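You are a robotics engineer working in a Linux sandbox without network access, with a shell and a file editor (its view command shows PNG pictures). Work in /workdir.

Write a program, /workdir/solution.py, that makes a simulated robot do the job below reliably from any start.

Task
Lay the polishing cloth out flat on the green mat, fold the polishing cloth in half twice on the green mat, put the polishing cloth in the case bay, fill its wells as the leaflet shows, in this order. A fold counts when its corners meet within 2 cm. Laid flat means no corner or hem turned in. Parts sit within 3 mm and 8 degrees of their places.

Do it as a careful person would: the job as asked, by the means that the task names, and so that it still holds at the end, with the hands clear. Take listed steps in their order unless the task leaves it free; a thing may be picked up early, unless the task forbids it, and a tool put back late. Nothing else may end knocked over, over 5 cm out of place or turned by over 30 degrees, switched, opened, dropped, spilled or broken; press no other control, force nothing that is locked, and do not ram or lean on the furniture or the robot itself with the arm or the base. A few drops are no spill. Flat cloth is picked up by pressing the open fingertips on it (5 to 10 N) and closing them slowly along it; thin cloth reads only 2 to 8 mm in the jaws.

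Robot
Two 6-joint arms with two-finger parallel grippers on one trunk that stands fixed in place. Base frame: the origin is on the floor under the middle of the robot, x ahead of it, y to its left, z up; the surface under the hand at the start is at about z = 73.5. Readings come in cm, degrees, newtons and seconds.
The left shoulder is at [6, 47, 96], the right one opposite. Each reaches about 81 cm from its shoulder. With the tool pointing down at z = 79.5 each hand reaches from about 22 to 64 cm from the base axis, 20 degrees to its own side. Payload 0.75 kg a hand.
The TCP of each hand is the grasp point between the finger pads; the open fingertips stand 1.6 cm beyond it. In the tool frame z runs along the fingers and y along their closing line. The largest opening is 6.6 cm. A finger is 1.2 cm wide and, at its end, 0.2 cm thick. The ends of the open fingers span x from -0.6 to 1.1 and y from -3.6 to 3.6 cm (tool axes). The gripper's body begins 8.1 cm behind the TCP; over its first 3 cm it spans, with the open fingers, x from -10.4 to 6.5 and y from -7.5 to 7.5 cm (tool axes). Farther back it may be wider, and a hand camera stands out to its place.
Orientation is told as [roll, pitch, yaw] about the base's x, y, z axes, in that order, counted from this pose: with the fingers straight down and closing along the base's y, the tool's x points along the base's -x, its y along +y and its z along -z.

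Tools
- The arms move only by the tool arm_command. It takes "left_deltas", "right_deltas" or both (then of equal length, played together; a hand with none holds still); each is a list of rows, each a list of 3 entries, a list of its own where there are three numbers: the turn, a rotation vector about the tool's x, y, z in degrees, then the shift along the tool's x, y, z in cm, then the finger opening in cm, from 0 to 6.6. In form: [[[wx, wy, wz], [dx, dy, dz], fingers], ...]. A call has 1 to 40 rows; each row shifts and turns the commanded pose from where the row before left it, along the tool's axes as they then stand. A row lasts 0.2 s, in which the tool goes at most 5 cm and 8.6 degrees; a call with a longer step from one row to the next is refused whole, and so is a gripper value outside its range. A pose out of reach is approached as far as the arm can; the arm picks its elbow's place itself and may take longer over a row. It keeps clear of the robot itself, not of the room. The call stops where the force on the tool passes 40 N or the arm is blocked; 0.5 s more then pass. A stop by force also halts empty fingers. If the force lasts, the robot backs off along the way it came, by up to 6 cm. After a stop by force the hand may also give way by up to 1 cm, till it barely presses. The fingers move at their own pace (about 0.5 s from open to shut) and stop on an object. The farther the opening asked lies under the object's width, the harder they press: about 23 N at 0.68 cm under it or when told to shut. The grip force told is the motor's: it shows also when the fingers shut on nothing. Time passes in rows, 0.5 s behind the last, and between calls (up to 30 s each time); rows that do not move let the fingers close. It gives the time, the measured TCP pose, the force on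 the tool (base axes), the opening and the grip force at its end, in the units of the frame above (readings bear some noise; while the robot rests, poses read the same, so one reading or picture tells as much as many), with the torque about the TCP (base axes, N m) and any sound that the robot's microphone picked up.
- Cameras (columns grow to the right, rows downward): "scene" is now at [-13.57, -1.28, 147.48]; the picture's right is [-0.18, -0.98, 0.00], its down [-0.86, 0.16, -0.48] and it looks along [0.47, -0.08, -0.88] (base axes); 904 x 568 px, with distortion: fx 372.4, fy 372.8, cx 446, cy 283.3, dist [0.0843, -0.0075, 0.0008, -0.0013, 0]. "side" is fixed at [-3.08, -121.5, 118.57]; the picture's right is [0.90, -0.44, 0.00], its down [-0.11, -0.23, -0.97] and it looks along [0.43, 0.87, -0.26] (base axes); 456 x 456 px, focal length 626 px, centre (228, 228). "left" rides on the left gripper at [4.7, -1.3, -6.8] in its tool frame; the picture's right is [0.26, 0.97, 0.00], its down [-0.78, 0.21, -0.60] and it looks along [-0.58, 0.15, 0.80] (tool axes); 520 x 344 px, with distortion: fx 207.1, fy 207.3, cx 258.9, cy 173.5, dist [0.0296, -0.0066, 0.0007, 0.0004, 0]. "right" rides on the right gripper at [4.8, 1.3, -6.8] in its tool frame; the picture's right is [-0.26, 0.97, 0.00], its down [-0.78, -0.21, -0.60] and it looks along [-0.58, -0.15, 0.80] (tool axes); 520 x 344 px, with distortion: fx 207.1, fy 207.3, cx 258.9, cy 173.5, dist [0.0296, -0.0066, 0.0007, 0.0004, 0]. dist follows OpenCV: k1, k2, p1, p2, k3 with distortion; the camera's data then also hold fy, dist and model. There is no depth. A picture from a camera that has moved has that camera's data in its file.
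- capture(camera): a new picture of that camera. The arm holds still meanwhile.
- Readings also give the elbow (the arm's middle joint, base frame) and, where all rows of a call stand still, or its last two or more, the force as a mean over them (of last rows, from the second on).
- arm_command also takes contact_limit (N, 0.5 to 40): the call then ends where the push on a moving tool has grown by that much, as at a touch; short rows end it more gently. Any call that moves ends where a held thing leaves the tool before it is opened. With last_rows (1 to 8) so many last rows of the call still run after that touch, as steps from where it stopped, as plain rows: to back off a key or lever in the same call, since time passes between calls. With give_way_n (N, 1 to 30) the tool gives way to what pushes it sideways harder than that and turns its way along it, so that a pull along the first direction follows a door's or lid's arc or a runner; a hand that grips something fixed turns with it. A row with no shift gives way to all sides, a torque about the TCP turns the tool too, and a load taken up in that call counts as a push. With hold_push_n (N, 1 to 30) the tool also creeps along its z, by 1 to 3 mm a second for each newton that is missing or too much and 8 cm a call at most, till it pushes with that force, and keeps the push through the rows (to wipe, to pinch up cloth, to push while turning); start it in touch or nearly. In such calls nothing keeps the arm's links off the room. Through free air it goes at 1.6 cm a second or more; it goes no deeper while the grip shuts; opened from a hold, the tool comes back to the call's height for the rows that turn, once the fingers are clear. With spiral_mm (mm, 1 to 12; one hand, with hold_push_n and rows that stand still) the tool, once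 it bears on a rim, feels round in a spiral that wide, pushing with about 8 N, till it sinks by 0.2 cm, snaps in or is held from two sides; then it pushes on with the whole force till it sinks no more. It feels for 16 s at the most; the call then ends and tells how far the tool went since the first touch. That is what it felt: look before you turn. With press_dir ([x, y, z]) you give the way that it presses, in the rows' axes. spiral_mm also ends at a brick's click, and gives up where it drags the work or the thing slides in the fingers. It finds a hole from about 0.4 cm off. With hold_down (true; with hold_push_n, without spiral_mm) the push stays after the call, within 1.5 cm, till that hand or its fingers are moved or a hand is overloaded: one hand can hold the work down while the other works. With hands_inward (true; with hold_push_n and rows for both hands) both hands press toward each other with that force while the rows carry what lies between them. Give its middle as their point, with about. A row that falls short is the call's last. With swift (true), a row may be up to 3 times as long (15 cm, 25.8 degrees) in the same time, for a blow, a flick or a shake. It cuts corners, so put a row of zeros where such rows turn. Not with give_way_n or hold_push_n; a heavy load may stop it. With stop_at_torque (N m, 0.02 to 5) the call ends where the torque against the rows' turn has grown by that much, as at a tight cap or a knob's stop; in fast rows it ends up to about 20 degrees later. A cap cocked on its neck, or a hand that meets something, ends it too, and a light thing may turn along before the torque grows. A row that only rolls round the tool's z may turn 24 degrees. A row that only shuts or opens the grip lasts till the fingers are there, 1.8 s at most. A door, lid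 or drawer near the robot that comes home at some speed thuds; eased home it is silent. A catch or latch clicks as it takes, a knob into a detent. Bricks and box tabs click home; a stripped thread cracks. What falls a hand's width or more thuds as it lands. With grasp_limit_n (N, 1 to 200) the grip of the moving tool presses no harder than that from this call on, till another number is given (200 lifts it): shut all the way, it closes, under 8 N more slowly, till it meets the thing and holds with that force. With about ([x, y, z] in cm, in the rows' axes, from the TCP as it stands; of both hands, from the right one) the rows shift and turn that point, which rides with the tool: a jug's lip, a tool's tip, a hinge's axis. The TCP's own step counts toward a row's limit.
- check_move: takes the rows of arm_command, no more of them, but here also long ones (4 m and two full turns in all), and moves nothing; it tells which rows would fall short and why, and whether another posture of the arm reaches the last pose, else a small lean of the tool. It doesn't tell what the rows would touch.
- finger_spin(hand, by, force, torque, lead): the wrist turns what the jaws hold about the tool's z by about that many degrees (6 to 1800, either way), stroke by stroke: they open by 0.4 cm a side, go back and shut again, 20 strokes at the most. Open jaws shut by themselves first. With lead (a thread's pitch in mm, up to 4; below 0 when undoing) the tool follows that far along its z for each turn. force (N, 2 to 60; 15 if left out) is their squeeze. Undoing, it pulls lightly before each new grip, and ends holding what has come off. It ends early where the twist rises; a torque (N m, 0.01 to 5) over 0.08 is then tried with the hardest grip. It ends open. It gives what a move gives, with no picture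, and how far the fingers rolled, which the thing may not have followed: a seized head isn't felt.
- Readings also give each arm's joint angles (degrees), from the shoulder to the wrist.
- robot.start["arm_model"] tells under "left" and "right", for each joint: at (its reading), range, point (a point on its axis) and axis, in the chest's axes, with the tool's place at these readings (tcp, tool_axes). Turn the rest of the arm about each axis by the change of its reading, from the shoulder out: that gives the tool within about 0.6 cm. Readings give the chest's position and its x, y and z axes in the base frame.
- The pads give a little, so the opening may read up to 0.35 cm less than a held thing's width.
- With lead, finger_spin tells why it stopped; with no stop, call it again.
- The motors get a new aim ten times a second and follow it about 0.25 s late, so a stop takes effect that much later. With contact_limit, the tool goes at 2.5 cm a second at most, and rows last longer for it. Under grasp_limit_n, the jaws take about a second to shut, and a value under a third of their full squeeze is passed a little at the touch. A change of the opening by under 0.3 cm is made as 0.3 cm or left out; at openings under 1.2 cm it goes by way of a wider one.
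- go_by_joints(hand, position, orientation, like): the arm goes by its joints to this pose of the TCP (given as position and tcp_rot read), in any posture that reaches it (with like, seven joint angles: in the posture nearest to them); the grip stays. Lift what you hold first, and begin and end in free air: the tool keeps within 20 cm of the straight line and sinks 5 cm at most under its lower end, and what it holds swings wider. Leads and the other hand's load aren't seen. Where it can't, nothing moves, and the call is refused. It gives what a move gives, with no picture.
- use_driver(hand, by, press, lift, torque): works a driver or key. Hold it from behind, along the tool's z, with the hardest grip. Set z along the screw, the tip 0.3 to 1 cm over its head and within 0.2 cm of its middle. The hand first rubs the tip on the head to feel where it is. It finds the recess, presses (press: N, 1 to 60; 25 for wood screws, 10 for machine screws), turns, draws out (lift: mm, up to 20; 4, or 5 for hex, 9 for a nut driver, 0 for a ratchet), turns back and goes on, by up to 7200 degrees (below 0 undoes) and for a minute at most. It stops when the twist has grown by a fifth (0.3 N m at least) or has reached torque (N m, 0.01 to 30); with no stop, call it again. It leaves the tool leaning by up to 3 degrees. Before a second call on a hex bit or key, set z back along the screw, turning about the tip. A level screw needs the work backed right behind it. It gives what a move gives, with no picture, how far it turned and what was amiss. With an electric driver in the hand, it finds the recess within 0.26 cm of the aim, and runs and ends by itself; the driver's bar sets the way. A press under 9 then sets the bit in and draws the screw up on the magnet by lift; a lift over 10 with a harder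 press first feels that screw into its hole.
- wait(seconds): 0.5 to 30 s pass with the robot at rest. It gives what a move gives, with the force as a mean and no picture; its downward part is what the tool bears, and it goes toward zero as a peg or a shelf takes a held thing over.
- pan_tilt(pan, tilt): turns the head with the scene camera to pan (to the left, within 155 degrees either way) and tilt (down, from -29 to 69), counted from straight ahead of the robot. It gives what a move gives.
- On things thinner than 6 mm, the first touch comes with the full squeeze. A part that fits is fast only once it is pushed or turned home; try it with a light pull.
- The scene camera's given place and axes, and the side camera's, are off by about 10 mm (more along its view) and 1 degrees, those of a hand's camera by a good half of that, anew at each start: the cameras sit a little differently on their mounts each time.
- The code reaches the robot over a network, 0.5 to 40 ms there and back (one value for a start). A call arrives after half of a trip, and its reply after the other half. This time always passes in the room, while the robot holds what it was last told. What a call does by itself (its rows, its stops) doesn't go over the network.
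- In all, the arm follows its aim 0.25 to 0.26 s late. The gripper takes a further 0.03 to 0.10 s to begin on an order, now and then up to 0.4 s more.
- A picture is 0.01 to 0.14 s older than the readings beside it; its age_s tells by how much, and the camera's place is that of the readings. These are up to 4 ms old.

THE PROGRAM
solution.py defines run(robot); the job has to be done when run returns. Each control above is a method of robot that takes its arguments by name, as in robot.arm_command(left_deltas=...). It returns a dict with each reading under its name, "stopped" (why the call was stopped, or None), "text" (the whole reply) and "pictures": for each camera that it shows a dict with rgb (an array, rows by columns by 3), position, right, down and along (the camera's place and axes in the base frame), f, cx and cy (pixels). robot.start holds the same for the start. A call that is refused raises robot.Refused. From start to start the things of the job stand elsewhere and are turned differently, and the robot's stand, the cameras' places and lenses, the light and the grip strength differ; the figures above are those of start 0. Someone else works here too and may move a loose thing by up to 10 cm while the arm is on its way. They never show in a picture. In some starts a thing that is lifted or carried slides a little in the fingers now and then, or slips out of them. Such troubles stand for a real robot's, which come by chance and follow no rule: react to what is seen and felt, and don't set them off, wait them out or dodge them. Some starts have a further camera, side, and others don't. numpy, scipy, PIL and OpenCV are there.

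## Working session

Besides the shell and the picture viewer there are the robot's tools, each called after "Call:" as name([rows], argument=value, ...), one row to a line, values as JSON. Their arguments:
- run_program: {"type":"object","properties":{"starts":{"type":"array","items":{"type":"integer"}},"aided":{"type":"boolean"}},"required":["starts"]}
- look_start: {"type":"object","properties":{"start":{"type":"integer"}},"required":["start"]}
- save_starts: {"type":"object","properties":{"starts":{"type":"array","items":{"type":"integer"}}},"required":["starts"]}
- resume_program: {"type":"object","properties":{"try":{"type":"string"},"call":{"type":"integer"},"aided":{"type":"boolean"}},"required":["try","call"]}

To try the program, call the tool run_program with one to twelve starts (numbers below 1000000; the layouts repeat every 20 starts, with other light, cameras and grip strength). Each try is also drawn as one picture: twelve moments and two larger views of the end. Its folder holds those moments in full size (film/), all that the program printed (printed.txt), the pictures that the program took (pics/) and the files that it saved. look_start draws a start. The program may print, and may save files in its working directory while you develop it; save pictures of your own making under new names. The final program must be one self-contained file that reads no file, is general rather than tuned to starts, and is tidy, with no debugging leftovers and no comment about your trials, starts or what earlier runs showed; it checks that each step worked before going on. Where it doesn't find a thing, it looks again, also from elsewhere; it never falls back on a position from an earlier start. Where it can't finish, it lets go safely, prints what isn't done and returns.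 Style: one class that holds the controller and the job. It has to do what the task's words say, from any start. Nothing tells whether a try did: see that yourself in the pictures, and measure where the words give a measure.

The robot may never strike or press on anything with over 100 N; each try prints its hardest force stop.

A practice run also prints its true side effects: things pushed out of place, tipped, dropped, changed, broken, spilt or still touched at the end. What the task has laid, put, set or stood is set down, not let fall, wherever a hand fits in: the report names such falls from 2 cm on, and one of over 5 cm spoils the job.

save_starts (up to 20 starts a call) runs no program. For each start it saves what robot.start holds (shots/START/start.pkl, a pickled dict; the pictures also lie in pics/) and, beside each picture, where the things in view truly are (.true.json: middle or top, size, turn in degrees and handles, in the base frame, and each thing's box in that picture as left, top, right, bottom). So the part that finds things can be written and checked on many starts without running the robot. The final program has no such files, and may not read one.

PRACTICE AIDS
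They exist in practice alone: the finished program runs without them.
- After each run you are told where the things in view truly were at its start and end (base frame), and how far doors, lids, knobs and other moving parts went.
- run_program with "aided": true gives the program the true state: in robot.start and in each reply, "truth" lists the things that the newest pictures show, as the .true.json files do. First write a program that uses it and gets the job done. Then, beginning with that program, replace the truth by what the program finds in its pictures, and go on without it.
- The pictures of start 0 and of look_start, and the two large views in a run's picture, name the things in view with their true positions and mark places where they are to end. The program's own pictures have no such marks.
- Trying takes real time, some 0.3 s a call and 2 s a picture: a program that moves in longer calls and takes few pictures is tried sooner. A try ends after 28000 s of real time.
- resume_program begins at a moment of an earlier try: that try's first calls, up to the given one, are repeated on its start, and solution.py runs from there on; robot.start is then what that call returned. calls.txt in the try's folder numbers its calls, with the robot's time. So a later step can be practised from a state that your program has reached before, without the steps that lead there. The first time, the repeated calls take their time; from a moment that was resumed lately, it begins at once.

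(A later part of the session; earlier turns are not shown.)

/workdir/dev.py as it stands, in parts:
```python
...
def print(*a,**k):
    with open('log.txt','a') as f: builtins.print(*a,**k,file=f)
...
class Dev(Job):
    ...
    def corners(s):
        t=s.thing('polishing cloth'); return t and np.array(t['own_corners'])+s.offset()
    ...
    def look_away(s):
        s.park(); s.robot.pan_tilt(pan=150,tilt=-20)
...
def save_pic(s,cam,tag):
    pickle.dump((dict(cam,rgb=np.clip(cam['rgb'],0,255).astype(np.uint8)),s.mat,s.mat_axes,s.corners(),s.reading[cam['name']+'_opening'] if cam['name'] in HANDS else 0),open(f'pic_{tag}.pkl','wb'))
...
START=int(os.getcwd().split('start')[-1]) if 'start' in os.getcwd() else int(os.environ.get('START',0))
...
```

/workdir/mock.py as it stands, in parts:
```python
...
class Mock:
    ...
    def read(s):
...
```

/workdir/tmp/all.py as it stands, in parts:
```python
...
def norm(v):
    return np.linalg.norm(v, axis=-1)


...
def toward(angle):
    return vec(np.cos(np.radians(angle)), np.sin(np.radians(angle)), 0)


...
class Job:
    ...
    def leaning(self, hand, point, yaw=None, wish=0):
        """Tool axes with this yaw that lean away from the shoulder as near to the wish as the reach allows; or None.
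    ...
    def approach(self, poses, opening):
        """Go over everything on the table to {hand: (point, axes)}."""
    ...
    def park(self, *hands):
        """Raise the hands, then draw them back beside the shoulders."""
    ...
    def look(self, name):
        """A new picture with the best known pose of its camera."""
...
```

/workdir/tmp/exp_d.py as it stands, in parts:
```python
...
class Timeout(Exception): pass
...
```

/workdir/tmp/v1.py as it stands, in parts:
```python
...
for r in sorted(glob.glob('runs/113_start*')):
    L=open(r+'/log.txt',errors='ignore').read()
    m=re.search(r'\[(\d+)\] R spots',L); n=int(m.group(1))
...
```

```bash
cd /workdir && grep -a -l "R part" runs/*/log.txt | wc -l; grep -a "R part" runs/*/log.txt | awk '{print $1}' | cut -d: -f1 | uniq -c | awk '{printf "%s:%s ", $2,$1}' | sed 's#runs/##g; s#/log.txt##g'; echo; grep -a "R part" runs/*/log.txt | grep -a False | head -20; grep -a -i "left the\|leaves\|slip" runs/*/log.txt | cut -c1-200 | tail -40; cat src/10_arms.py
```

```text
16
102_start514:7 106_start580:7 106_start581:7 106_start582:7 106_start583:7 106_start584:2 106_start588:7 106_start590:7 106_start591:7 106_start592:7 106_start593:7 106_start594:1 106_start599:7 107_start611:7 109_start667:7 109_start671:7 
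runs/106_start584/log.txt:R part lens spray False 8s true foot (0.0, 90)
runs/106_start594/log.txt:R part dust blower False 293s true foot (100.0, 14)
runs/107_start618/log.txt:  [266] STOP stopped in row 6 (right hand): the held thing left the tool; the commanded pose is now the measured one
runs/107_start618/log.txt:  [309] STOP stopped in row 10 (left hand): the held thing left the tool; the commanded pose is now the measured one
runs/108_start620/log.txt:  [262] STOP stopped in row 3 (right hand): the held thing left the tool; the commanded pose is now the measured one
runs/108_start620/log.txt:  [264] STOP stopped in row 6 (left hand): the held thing left the tool; the commanded pose is now the measured one
runs/108_start622/log.txt:  [188] STOP stopped in row 2 (left hand): the held thing left the tool; the commanded pose is now the measured one
runs/108_start622/log.txt:  [190] STOP stopped in row 5 (right hand): the held thing left the tool; the commanded pose is now the measured one
runs/108_start622/log.txt:  [232] STOP stopped in row 4 (right hand): the held thing left the tool; the commanded pose is now the measured one
runs/108_start624/log.txt:  [267] STOP stopped in row 4 (left hand): the held thing left the tool; the commanded pose is now the measured one
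runs/108_start626/log.txt:  [129] STOP stopped in row 5 (left hand): the held thing left the tool; the commanded pose is now the measured one
runs/108_start626/log.txt:  [256] STOP stopped in row 2 (right hand): the held thing left the tool; the commanded pose is now the measured one
runs/108_start628/log.txt:  [111] STOP stopped in row 5 (left hand): the held thing left the tool; the commanded pose is now the measured one
runs/108_start630/log.txt:  [203] STOP stopped in row 3 (left hand): the held thing left the tool; the commanded pose is now the measured one
runs/108_start636/log.txt:  [268] STOP stopped in row 2 (left hand): the held thing left the tool; the commanded pose is now the measured one
runs/108_start638/log.txt:  [206] STOP stopped in row 2 (left hand): the held thing left the tool; the commanded pose is now the measured one
runs/108_start640/log.txt:  [163] STOP stopped in row 4 (left hand): the held thing left the tool; the commanded pose is now the measured one
runs/108_start640/log.txt:  [165] STOP stopped in row 5 (left hand): the held thing left the tool; the commanded pose is now the measured one
runs/108_start646/log.txt:  [161] STOP stopped in row 6 (right hand): the held thing left the tool; the commanded pose is now the measured one
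runs/108_start646/log.txt:  [167] STOP stopped in row 2 (left hand): the held thing left the tool; the commanded pose is now the measured one
runs/108_start646/log.txt:  [214] STOP stopped in row 4 (left hand): the held thing left the tool; the commanded pose is now the measured one
runs/109_start662/log.txt:  [485] STOP stopped in row 5 (left hand): the held thing left the tool; the commanded pose is now the measured one
runs/109_start668/log.txt:  [272] STOP stopped in row 6 (left hand): the held thing left the tool; the commanded pose is now the measured one
runs/109_start668/log.txt:  [469] STOP stopped in row 25 (left hand): the held thing left the tool; the commanded pose is now the measured one
runs/109_start670/log.txt:  [312] STOP stopped in row 5 (left hand): the held thing left the tool; the commanded pose is now the measured one
runs/110_start680/log.txt:  [164] STOP stopped in row 5 (right hand): the held thing left the tool; the commanded pose is now the measured one
runs/110_start691/log.txt:  [114] STOP stopped in row 6 (left hand): the held thing left the tool; the commanded pose is now the measured one
runs/110_start692/log.txt:  [111] STOP stopped in row 6 (left hand): the held thing left the tool; the commanded pose is now the measured one
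runs/110_start692/log.txt:  [128] STOP stopped in row 8 (left hand): the held thing left the tool; the commanded pose is now the measured one
runs/110_start696/log.txt:  [196] STOP stopped in row 5 (left hand): the held thing left the tool; the commanded pose is now the measured one
runs/110_start697/log.txt:  [52] STOP stopped in row 2 (left hand): the held thing left the tool; the commanded pose is now the measured one
runs/110_start699/log.txt:  [162] STOP stopped in row 5 (right hand): the held thing left the tool; the commanded pose is now the measured one
runs/111_start706/log.txt:  [108] STOP stopped in row 6 (left hand): the held thing left the tool; the commanded pose is now the measured one
runs/111_start711/log.txt:  [144] STOP stopped in row 6 (left hand): the held thing left the tool; the commanded pose is now the measured one
runs/111_start718/log.txt:  [177] STOP stopped in row 5 (right hand): the held thing left the tool; the commanded pose is now the measured one
runs/113_start757/log.txt:  [68] STOP stopped in row 4 (left hand): the held thing left the tool; the commanded pose is now the measured one
runs/113_start758/log.txt:  [128] STOP stopped in row 5 (left hand): the held thing left the tool; the commanded pose is now the measured one
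runs/114_start771/log.txt:  [178] STOP stopped in row 5 (left hand): the held thing left the tool; the commanded pose is now the measured one
runs/114_start776/log.txt:  [117] STOP stopped in row 6 (left hand): the held thing left the tool; the commanded pose is now the measured one
runs/114_start779/log.txt:  [133] STOP stopped in row 5 (right hand): the held thing left the tool; the commanded pose is now the measured one
runs/119_start780/log.txt:  [152] STOP stopped in row 8 (right hand): the held thing left the tool; the commanded pose is now the measured one
runs/119_start791/log.txt:  [171] STOP stopped in row 7 (right hand): the held thing left the tool; the commanded pose is now the measured one
    # ------------------------------------------------------------------ arms

    def read_tcp(self, hand):
        angles = self.reading[hand + "_tcp_rot"]
        axes = Rotation.from_euler("xyz", angles, degrees=True).as_matrix() @ TOOL_DOWN
        return np.array(self.reading[hand + "_position"], float), axes

    def arm_plane(self, hand, point, axes):
        """The turn into the arm's upright plane, and a key for how near two postures are."""
        wrist = point - HAND * axes[:, 2]
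        return turn(UP * heading(wrist - self.shoulder[hand])), np.r_[point, wrist]

    def arm_error(self, hand, point, axes):
        """Shift and turn from a read pose to the true one, smoothed over all sightings but the last."""
        if not self.arm_errors[hand]:
            return np.zeros(3), np.eye(3)
        plane, key = self.arm_plane(hand, point, axes)
        keys, errors = (np.array(column) for column in zip(*self.arm_errors[hand][-40:]))

        def likeness(a):
            return 4 + np.exp(-(norm(a - keys) / 45) ** 2) + 0.05 * np.exp(-(norm(a - keys) / 20) ** 2)

        noise = np.diag([0.1] * (len(keys) - 1) + [0.001])
        error = likeness(key) @ np.linalg.solve(likeness(keys[:, None]) + noise, errors)
        return plane @ error[:3], turn(plane @ error[3:])

    def note_arm_error(self, hand, read, true):
        plane, key = self.arm_plane(hand, *read)
        error = np.r_[plane.T @ (true[0] - read[0]), plane.T @ rotvec(true[1] @ read[1].T)]
        self.arm_errors[hand].append((key, error))

    def true_pose(self, hand, point, axes):
        shift, rotation = self.arm_error(hand, point, axes)
        return point + shift, rotation @ axes

    def tcp_for(self, hand, point, axes):
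        read = point, axes
        for _ in range(3):
            shift, rotation = self.arm_error(hand, *read)
            read = point - shift, rotation.T @ axes
        return read[0] - read[1] @ TIP, read[1]

    def pose(self, hand):
        """Where the fingertips are."""
        point, axes = self.read_tcp(hand)
        return self.true_pose(hand, point + axes @ TIP, axes)

    def aim(self, hand):
        """Where the fingertips are told to be."""
        point, axes = self.command[hand]
        return self.true_pose(hand, point + axes @ TIP, axes)

    def reaches(self, hand, point, axes, margin=2.4):
        """Whether the arm gets there, margin within its limits and with the gripper's body over the table."""
        if max(point[2], MAT_Z) + (BODY_CORNERS @ axes[2]).min() < MAT_Z + 0.3:
            return False
        shift, rotation = self.arm_error(hand, point, axes)
        point, axes = point - shift, rotation.T @ axes
        wrist = point - axes @ TIP - HAND * axes[:, 2] - self.shoulder[hand]
        span, out = norm(wrist), norm(wrist[:2])
        if not 16 < span < UPPER_ARM + FOREARM - margin or (point[0] < TRUNK_X and point[2] < TABLE_Z + 9):
            return False
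        rise = np.arctan2(out, wrist[2]) - np.arccos((UPPER_ARM ** 2 + span ** 2 - FOREARM ** 2)
                                                     / (2 * UPPER_ARM * span))
        elbow = UPPER_ARM * (toward(heading(wrist)) * np.sin(rise) + UP * np.cos(rise))
        forearm = unit(wrist - elbow)
        bent_down = np.cross(forearm, axes[:, 2]) @ toward(heading(wrist) + 90)
        return np.degrees(rise) < 81.3 - margin and bent_down > 0.3 and forearm @ axes[:, 2] > -0.5

    @staticmethod
    def gripper_boxes(opening):
        fingers = np.array([[[-half, opening / 2, top], [half, opening / 2 + thick, top + 1.65]]
                            for half, thick, top in ((1.1, 0.9, -1.65), (1.6, 1.6, -3.3), (2.1, 2.3, -4.95), (2.6, 3, -6.6))])
        return np.concatenate([BODY, fingers])

    def off_gripper(self, points, pose, opening):
        """How far each of the points is from a gripper in this pose."""
        boxes, local = self.gripper_boxes(opening), (points - pose[0]) @ pose[1]
        local[:, 1] = np.abs(local[:, 1])
        return norm(np.maximum(np.maximum(boxes[:, :1] - local, local - boxes[:, 1:]), 0)).min(0)

    def clearance(self, point, axes, opening=OPEN, ignore=()):
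        """How far the gripper stays from the parts and, unless it works on one of them (ignore), the case."""
        balls = [np.r_[foot + axis * z, radius] for name, (foot, axis) in self.places.items() if name not in ignore
                 for low, high, radius, _ in PARTS[name]["bands"] for z in np.linspace(low + radius / 3, high - radius / 3, 3)]
        if self.case is not None and not ignore:
            rim = [(x, y) for x in np.arange(-9, 9.1, 1.2) for y in (-13, -10.5, -8, -5.6, 14)]
            rim += [(x, y) for x in (-9.8, 9.8) for y in np.arange(-5, 13, 1.2)]
            balls += [np.r_[self.in_case(x, y, CASE_Z - 0.8), 1] for x, y in rim]
        if not balls:
            return np.inf
        balls = np.array(balls)
        return (self.off_gripper(balls[:, :3], (point, axes), opening) - balls[:, 3]).min()

    def hands_apart(self, left, right):
        """How far the two grippers stay from each other in these poses."""
        shares = np.stack(np.meshgrid(*[np.linspace(0, 1, 5)] * 3), -1).reshape(-1, 1, 3)
        points = (BODY[:, 0] + shares * (BODY[:, 1] - BODY[:, 0])).reshape(-1, 3)
        return min(self.off_gripper(a[0] + points @ a[1].T, b, 4).min() for a, b in ((left, right), (right, left)))

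    def bearing(self, hand, point):
        return heading(point - self.shoulder[hand])

    def leaning(self, hand, point, yaw=None, wish=0):
        """Tool axes with this yaw that lean away from the shoulder as near to the wish as the reach allows; or None.

        High over the table they lean a little more, since a stretched arm reads its friction as a great force.
        """
        out = self.bearing(hand, point)

        def axes(lean):
            return turn(toward(out - 90) * lean) @ tool_axes(out if yaw is None else yaw)

        for lean in np.r_[np.arange(wish, 85, 2), np.arange(wish - 2, -1, -2)]:
            if self.reaches(hand, point, axes(lean)):
                for _ in range(int(np.clip(point[2] - MAT_Z - 4, 0, 5))):
                    lean += 2 * (not self.reaches(hand, point, axes(lean), 5) and self.reaches(hand, point, axes(lean + 2)))
                return axes(lean)
        return None

    @staticmethod
    def rows_between(start, end, step):
        """Rows that lead the hands together from start to end; each is {hand: (TCP point, axes, opening)}."""
        turns = {h: rotvec(start[h][1].T @ end[h][1]) for h in end}
        count = max(max(norm(end[h][0] - start[h][0]) / step, norm(turns[h]) / 8.3) for h in end)
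        count = max(1, int(np.ceil(count)))
        return [{h: (start[h][0] + (end[h][0] - start[h][0]) * f, start[h][1] @ turn(turns[h] * f), end[h][2]) for h in end}
                for f in np.arange(1, count + 1) / count]

    def present_row(self, hands):
        return {h: self.command[h] + (self.opening[h],) for h in hands}

    def route(self, ways, step=4.0):
        """Rows through the waypoints; each is {hand: (point, axes, opening)}, with None for no change."""
        rows = [self.present_row([h for way in ways for h in way])]
        for way in ways:
            goal = dict(rows[-1])
            for h, (point, axes, opening) in way.items():
                pose = goal[h][:2] if point is None else self.tcp_for(h, point, axes)
                goal[h] = pose + (goal[h][2] if opening is None else opening,)
            rows += self.rows_between(rows[-1], goal, step)
        return rows[1:]

    def holds(self, hand):
        return self.opening[hand] == 0 and self.reading[hand + "_opening"] > 0.015

    def play(self, rows, **options):
        """Send the rows; False if the robot stopped on the way.

        It also stops for its own friction, and where fingertips leave cloth that they only pressed on;
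        then the rows are taken up again.
        """
        holding, false_stops = list(filter(self.holds, HANDS)), 0
        while rows:
            passed = [self.present_row(rows[0])] + rows[:40]
            deltas = {h + "_deltas": [[rotvec(a[h][1].T @ b[h][1]).tolist(), (a[h][1].T @ (b[h][0] - a[h][0])).tolist(),
                                       float(b[h][2])] for a, b in zip(passed, passed[1:])] for h in rows[0]}
            lags = {h: self.command[h][0] - self.read_tcp(h)[0] for h in rows[0]}
            self.reading = self.robot.arm_command(**deltas, **options)
            stop = self.reading["stopped"] or "".join(line for line in self.reading["text"].splitlines() if "short by" in line)
            found = re.search(r"row (\d+)", stop)
            last = min(int(found.group(1)) if found else 40, len(passed) - 1)
            for h, (point, axes, self.opening[h]) in passed[last].items():
                self.command[h] = (point, axes)
            if "now the measured one" in stop:
                self.command = {h: self.read_tcp(h) for h in HANDS}
            elif stop:
                for h in lags:
                    self.place_command(h, [row[h] for row in passed[:last + 1]], h + " hand out of reach" in stop, lags[h])
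            rows = rows[last:]
            if stop:
                false_stops += 1
                harmless = "left the tool" in stop or ("passed its limit" in stop and self.way_is_free(passed[last]))
                if not harmless or false_stops > 6 or not all(map(self.holds, holding)):
                    return False
                rows = self.rows_between(self.present_row(lags), passed[last], 1.2) + rows
        return True

    def way_is_free(self, row):
        """Whether the hands touch nothing, with this row leading through the air or up from the table."""
        poses = {h: self.pose(h) for h in HANDS}
        rises = {h: row[h][0][2] - self.read_tcp(h)[0][2] for h in row}
        return (not self.held and self.hands_apart(*poses.values()) > 1
                and all((rise > 0.5 or poses[h][0][2] + min(rise, 0) > MAT_Z + 4)
                        and self.clearance(*poses[h], self.opening[h]) > 0.5 for h, rise in rises.items()))

    def place_command(self, hand, passed, short, lag):
        """After a stop the command lies on the rows' line, as far as the tool got, unless the arm fell short."""
        point, axes = self.read_tcp(hand)
        best = np.inf
        for a, b in zip(passed, passed[1:]):
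            for f in np.linspace(0, 1, 11):
                pose = (a[0] + (b[0] - a[0]) * f, a[1] @ turn(rotvec(a[1].T @ b[1]) * f))
                miss = norm(pose[0] - point) + 0.05 * norm(rotvec(pose[1].T @ axes))
                if miss < best:
                    best, self.command[hand] = miss, pose
        if best > 2.5 or short:
            self.command[hand] = (point + lag, axes)

    def move(self, hand, point, axes=None, opening=None, step=4.0, rest=0, **options):
        axes = self.aim(hand)[1] if axes is None else axes
        ways = [{hand: (point, axes, opening)}] + [{hand: (None, None, None)}] * rest
        return self.play(self.route(ways, step), **options)

    def steer(self, goals, **options):
        """One step to {hand: (point, axes)} that also makes up for how far the hand trails."""
        way = {}
        for h, (point, axes) in goals.items():
            (at, turned), (aim, aimed) = self.pose(h), self.aim(h)
            lag, twist = aim - at, rotvec(aimed @ turned.T)
            way[h] = (point + lag / max(1, norm(lag) / 2.5), turn(twist / max(1, norm(twist) / 7)) @ axes, None)
        return self.play(self.route([way], 1.5), **options)

    def station(self, hand, point=None, axes=None):
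        """A pose, by default the present aim, as (point, yaw, least lean) with the yaw as the wrist counts it."""
        if point is None:
            point, axes = self.aim(hand)
        out = self.bearing(hand, point)
        return point, out + wrap(yaw_of(axes) - out), lean_of(axes)

    def ways_along(self, stations, step=4.6):
        """Waypoints through a list of {hand: station} that lean as the reach needs; None if out of reach."""
        ways = []
        for start, end in zip(stations, stations[1:]):
            count = int(max(max(norm(end[h][0] - start[h][0]) / step, abs(end[h][1] - start[h][1]) / 24) for h in end)) + 1
            for f in np.arange(1, count + 1) / count:
                ways.append({})
                for h in end:
                    point, yaw, least = (u + (v - u) * f for u, v in zip(start[h], end[h]))
                    ways[-1][h] = (point, self.leaning(h, point, yaw, least), None)
                    if ways[-1][h][1] is None:
                        return None
        return ways

    def room_along(self, stations):
        """The least clearance on the way through these stations; far below zero if they are out of reach."""
        ways = self.ways_along(stations[:1] + stations)
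        return -99 if ways is None else min(self.clearance(*way[h][:2], 3) for way in ways for h in way)

    def carry(self, stations, step=2.5, **options):
        """Take the hands together from where they are through a list of {hand: station}."""
        ways = self.ways_along([{h: self.station(h) for h in stations[0]}] + stations, step)
        return ways is not None and self.play(self.route(ways, 4.95), **options)

    def approach(self, poses, opening):
        """Go over everything on the table to {hand: (point, axes)}."""
        start = {h: self.station(h) for h in poses}
        end = {h: self.station(h, *poses[h]) for h in poses}
        stations = [start]
        if any(norm((end[h][0] - start[h][0])[:2]) > 6 or abs(end[h][1] - start[h][1]) > 30 for h in poses):
            stations += [{h: (at_height(p, max(p[2], TRAVEL_Z)), yaw, lean) for h, (p, yaw, lean) in place.items()}
                         for place in (start, end)]
        ways = (self.ways_along(stations) or []) + [{h: poses[h] + (None,) for h in poses}]
        ways = [{h: way[h][:2] + (opening,) for h in way} for way in ways]
        return self.play(self.route(ways + [{h: (None, None, None) for h in poses}], 4.8))

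    def grip(self, openings, **options):
        """Work the fingers through {hand: openings} with the arms still."""
        count = max(len(o) for o in openings.values())
        return self.play([{h: self.command[h] + (o[min(i, len(o) - 1)],) for h, o in openings.items()}
                          for i in range(count)], **options)

    def parking(self, hand):
        return self.shoulder[hand] + vec(18, 0, 8), tool_axes(-10 * SIDE[hand])

    def park(self, *hands):
        """Raise the hands, then draw them back beside the shoulders."""
        hands, opening = hands or HANDS, None if self.held else OPEN
        if "left" in hands and self.hands_apart(*map(self.pose, HANDS)) < 5:
            self.move("left", self.aim("left")[0] + vec(0, 12, 3))
        if not self.approach({h: self.parking(h) for h in hands}, opening):
            for h in 2 * hands:
                point = self.pose(h)[0]
                self.move(h, point + UP * 2 - toward(self.bearing(h, point)) * 6 * (point[2] > TABLE_Z + 1.5))
                self.approach({h: self.parking(h)}, opening)
        for h in hands:
            if norm(self.pose(h)[0] - self.aim(h)[0]) > 2:
                self.command[h] = self.read_tcp(h)
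                self.approach({h: self.parking(h)}, opening)
```

```bash
cd /workdir && cat > tmp/exp_l.py <<'E'
exec(open('/workdir/tmp/exp_d.py').read().split('class Y')[0])
class Z(X):
    LIMIT=600
    PARTS_BY=330
    def draw_back(s,sight): print('R back'); return super().draw_back(sight)
    def trace(s,tag,hands):
        if tag=='pinch' and getattr(s,'inF2',0): print('R p',*['%s%.2f'%(h[0],s.reading[h+'_opening']) for h in hands])
        super().trace(tag,hands)
    def fold_again(s,sight):
        c=s.corners(); o=np.argsort(c[:,1]); print('R gaps %.1f %.1f'%(norm(c[o[0]]-c[o[1]]),norm(c[o[2]]-c[o[3]])))
        s.inF2=1; r=super().fold_again(sight); s.inF2=0; s.fresh=r; return r
    def is_square(s,sight):
        if getattr(s,'fresh',0) and sight['area']<270:
            s.fresh=0; c=sight['outline'].mean(0)
            for h,yaw in (('right',60),('left',0)):
                p=c+UP*16-toward(yaw)*2; a=s.leaning(h,p,yaw+s.fold_heading+90)
                if a is not None: s.approach({h:(p,a)},OPEN); cam=s.look(h); save_pic(s,cam,'mat%s%02d'%(h[0],s.k)); s.park(h)
        return super().is_square(sight)
    def fill_well(s,name):
        if not s.seated and s.robot.clock>s.PARTS_BY: raise Timeout()
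        return super().fill_well(name)
    def survey(s,held=None,crooked=None):
        r=super().survey(held,crooked)
        todo=[n for n in PARTS if n not in s.seated]
        if s.done and STEPS[1] in s.done and todo and todo[0]==list(PARTS)[START%7] and not held and not crooked and START%2==0: s.hidden=s.places.pop(todo[0],None)
        return r
    def look_round(s,name):
        r=super().look_round(name); h=getattr(s,'hidden',None); print('R round',name,r,r and h and (s.places[name][0]-h[0]).round(1)); return r
def run(robot):
    s=Dev(robot); s.__class__=Z
    try: s.run()
    except Timeout: print('R timeout')
    except Exception: print(traceback.format_exc())
    finally: s.held=None; s.look_away()
E
cp tmp/exp_l.py solution.py; cat mock.py | head -60; START=800 timeout 300 python3 mock.py 109_start667 3,4,5,5,6,6; tail -30 tmp/mock/log.txt | cut -c1-200
```

```text
"""Smoke-test robot: ideal arms, pictures made from saved scene snapshots. usage: Mock(run, state, [snap indices]); job = mock_job(...)"""
import pickle,os,numpy as np,cv2
import dev
from dev import *
from builtins import print
class Refused(Exception): pass
class Mock:
    Refused=Refused
    def __init__(s,run,snaps,job):
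        s.snaps=[pickle.load(open(f'/workdir/runs/{run}/snap_{k:02d}.pkl','rb')) for k in snaps]; s.i=0; s.job=job
        s.start=pickle.load(open('/workdir/shots/0/start.pkl','rb')); s.cmd={h:job.read_tcp(h) for h in HANDS}; s.op={h:OPEN for h in HANDS}; s.t=0; s.n=0
        s.hand={h:job.camera_of(s.start['pictures'][h]) for h in HANDS}; s.held={h:0.2 for h in HANDS}
    def read(s):
        s.n+=1; r={'clock':round(s.t,1),'stopped':None,'text':'','pictures':{}}
        if s.n>4000: raise RuntimeError('endless')
        for h in HANDS:
            p,R=s.cmd[h]; tip=s.job.true_pose(h,p+R@TIP,R)[0]; d=max(0,MAT_Z+0.1-tip[2]); p=p+UP*d
            o=HANDS[h=='left']; gap=s.cmd[h][0]-s.cmd[o][0]
            if s.op[h]==0==s.op[o] and norm(gap)>28: p=p-unit(gap)*(norm(gap)-28)/2
            r[h+'_position']=p.tolist(); r[h+'_tcp_rot']=rpy(R).tolist(); r[h+'_ft_force']=[0,0,round(12*d,1)]; r[h+'_opening']=max(s.op[h],s.held[h]); r[h+'_grip_force']=0; r[h+'_joint angles']=[0]*7
        return r
    def arm_command(s,**k):
        for h in HANDS:
            rows=k.get(h+'_deltas',[]); assert len(rows)<=40
            for w,d,o in rows:
                assert norm(np.array(d))<=5.001 and norm(np.array(w))<=8.6 and 0<=o<=6.6,(w,d,o)
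                p,R=s.cmd[h]; s.cmd[h]=(p+R@d,R@turn(w))
                if s.op[h]==0 and o>0 and (h=='right' or s.op['right']>0): s.i=min(s.i+1,len(s.snaps)-1)
                s.op[h]=o
        s.t+=1; return s.read()
    def check_move(s,**k): return dict(s.read(),text='all rows reach')
    def pan_tilt(s,**k): return s.read()
    def wait(s,**k): return s.read()
    def capture(s,camera):
        tag,cam,mat,_,c,t=s.snaps[s.i]; J=s.job
        if camera=='scene': k=dict(cam); k=dict(k,at=k['at']-J.head_error[:3],axes=turn(-J.head_error[3:])@k['axes']); rgb=cam['rgb']
        elif camera=='side': raise Refused()
        else:
            r=s.read(); p=np.array(r[camera+'_position']); R=s.cmd[camera][1]; tip=p+R@TIP; k=dict(s.hand[camera],name=camera)
            true=J.mounted(k,J.true_pose(camera,tip,R)); y,x=np.mgrid[:344,:520]
            P=J.on_plane(true,np.c_[x.ravel(),y.ravel()],73.8); rgb=J.sample(cam['rgb'].astype(np.float32),J.project(cam,P).reshape(344,520,2))
            o,A=J.told_mount[camera]; k=dict(k,at=tip+R@o,axes=R@A)
        L=k['lens']; r=s.read(); r['truth']=[t,{'name':'green mat','top':J.mat.tolist()}] if t else []
        if t and c is not None: r['truth'][0]=dict(t,own_corners=c.tolist())
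        r['pictures']={camera:dict(rgb=rgb/J.gains[camera],position=k['at'],right=k['axes'][:,0],down=k['axes'][:,1],along=k['axes'][:,2],f=L[0,0],fy=L[1,1],cx=L[0,2],cy=L[1,2],dist=k['dist'])}
        return r
def mock_job(run,snaps):
    class R: start=pickle.load(open('/workdir/shots/0/start.pkl','rb')); Refused=Refused
    fresh=Dev(R); s=Dev.restore(R,run,snaps[0]); s.__dict__=dict(fresh.__dict__,**s.__dict__); s.let_go_at=[]; s.k=0
    s.robot=Spy(Mock(run,snaps,s)); s.setup=lambda:None; s.calibrate_head=lambda:True; s.calibrate_arm=lambda h:True
    os.makedirs('/workdir/tmp/mock',exist_ok=True); os.chdir('/workdir/tmp/mock'); os.system('rm -f /workdir/tmp/mock/*'); return s
if __name__=='__main__':
    import sys
    run,snaps=sys.argv[1],[int(k) for k in sys.argv[2].split(',')]
    s=mock_job(run,snaps); ns={}; exec(open('/workdir/solution.py').read(),ns); ns['Dev']=lambda robot:s; ns['run'](None)
    log=open('log.txt').read(); print(s.robot.n,'calls;',len(log.splitlines()),'lines'); print(log[log.index('Traceback'):][-900:] if 'Traceback' in log else 'no traceback')
680 calls; 304 lines
no traceback
[613] flat? area 229 hems [14.5 15.2 15.7 14.1] angles [ 94.  88. 106.  92.] blunt [0.4 0.5 0.5 0.3] over 21.8 t=553
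[613] hem None t=553
R draw
[625] miss [array([-0.04, -0.02])] t=564
[625] down off [array([ 0.04,  0.02, -0.09])] t=564 | r at [  4.8 -32.4   0.1] lag [-0.7 -0.4 -1.6] yaw -42 lean 0 F [0, 0, np.float64(13.4)] op 4.6 gf 0
[628] pinch t=567 | r at [  5.3 -32.1   3.3] lag [-0.6 -0.4 -0.5] yaw -42 lean 1 F [0, 0, 0] op 0.2 gf 0
[630] dragged t=569 | r at [-12.6   0.2   0.7] lag [-0.4 -0.3 -0.4] yaw 40 lean 1 F [0, 0, 0] op 0.2 gf 0
R unfold-square 0.20 @569
[635] SNAP 25 see t=573 [[13.1, -24.6, 0.7], [12.4, -24.9, 0.5], [12.5, -25.1, 0.3], [12.0, -24.6, 0.9]] top 75.8 open 0.27
    area 229 sides 15.6 15.8 over 21.8 | [ -1.9 -24.8] y-42 a88 b0.5 r16,17 d0.5 | [ 13.3 -24.3] y-132 a94 b0.4 r17,16 d0.6 | [ 14.3 -38.8] y153 a92 b0.3 r5,5 d0.9 | [  0.3 -40.3] y70 a106 b0.5 r1,1 d
[635] flat? area 229 hems [14.5 15.2 15.7 14.1] angles [ 94.  88. 106.  92.] blunt [0.4 0.5 0.5 0.3] over 21.8 t=573
[635] hem None t=573
R draw
[647] miss [array([-0.04, -0.02])] t=584
[647] down off [array([ 0.04,  0.02, -0.09])] t=584 | r at [  7.8 -35.6   0.1] lag [-0.7 -0.4 -1.6] yaw -56 lean 0 F [0, 0, np.float64(13.4)] op 4.6 gf 0
[650] pinch t=587 | r at [  8.4 -35.3   3.3] lag [-0.6 -0.4 -0.5] yaw -56 lean 1 F [0, 0, 0] op 0.2 gf 0
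[652] dragged t=589 | r at [-12.6   0.2   0.7] lag [-0.4 -0.3 -0.4] yaw -87 lean 1 F [0, 0, 0] op 0.2 gf 0
R unfold-square 0.20 @589
[657] SNAP 26 see t=593 [[13.1, -24.6, 0.7], [12.4, -24.9, 0.5], [12.5, -25.1, 0.3], [12.0, -24.6, 0.9]] top 75.8 open 0.27
    area 229 sides 15.6 15.8 over 21.8 | [ -1.9 -24.8] y-42 a88 b0.5 r16,17 d0.5 | [ 13.3 -24.3] y-132 a94 b0.4 r17,16 d0.6 | [ 14.3 -38.8] y153 a92 b0.3 r5,5 d0.9 | [  0.3 -40.3] y70 a106 b0.5 r1,1 d
[657] flat? area 229 hems [14.5 15.2 15.7 14.1] angles [ 94.  88. 106.  92.] blunt [0.4 0.5 0.5 0.3] over 21.8 t=593
[657] hem None t=593
R draw
[669] miss [array([-0.04, -0.02])] t=604
[669] down off [array([ 0.04,  0.02, -0.09])] t=604 | r at [  5.2 -32.6   0.1] lag [-0.7 -0.4 -1.6] yaw 70 lean 0 F [0, 0, np.float64(13.4)] op 4.6 gf 0
[672] pinch t=607 | r at [  5.7 -32.2   3.3] lag [-0.6 -0.4 -0.5] yaw 71 lean 1 F [0, 0, 0] op 0.2 gf 0
[674] dragged t=609 | r at [-12.6   0.2   0.7] lag [-0.4 -0.3 -0.4] yaw 40 lean 1 F [0, 0, 0] op 0.2 gf 0
R unfold-square 0.20 @609
Not done: fold it twice; seat the dust blower; seat the lens spray; seat the dusting brush; seat the swab tube; seat the grease pot; seat the green filter; seat the red filter
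R timeout
```

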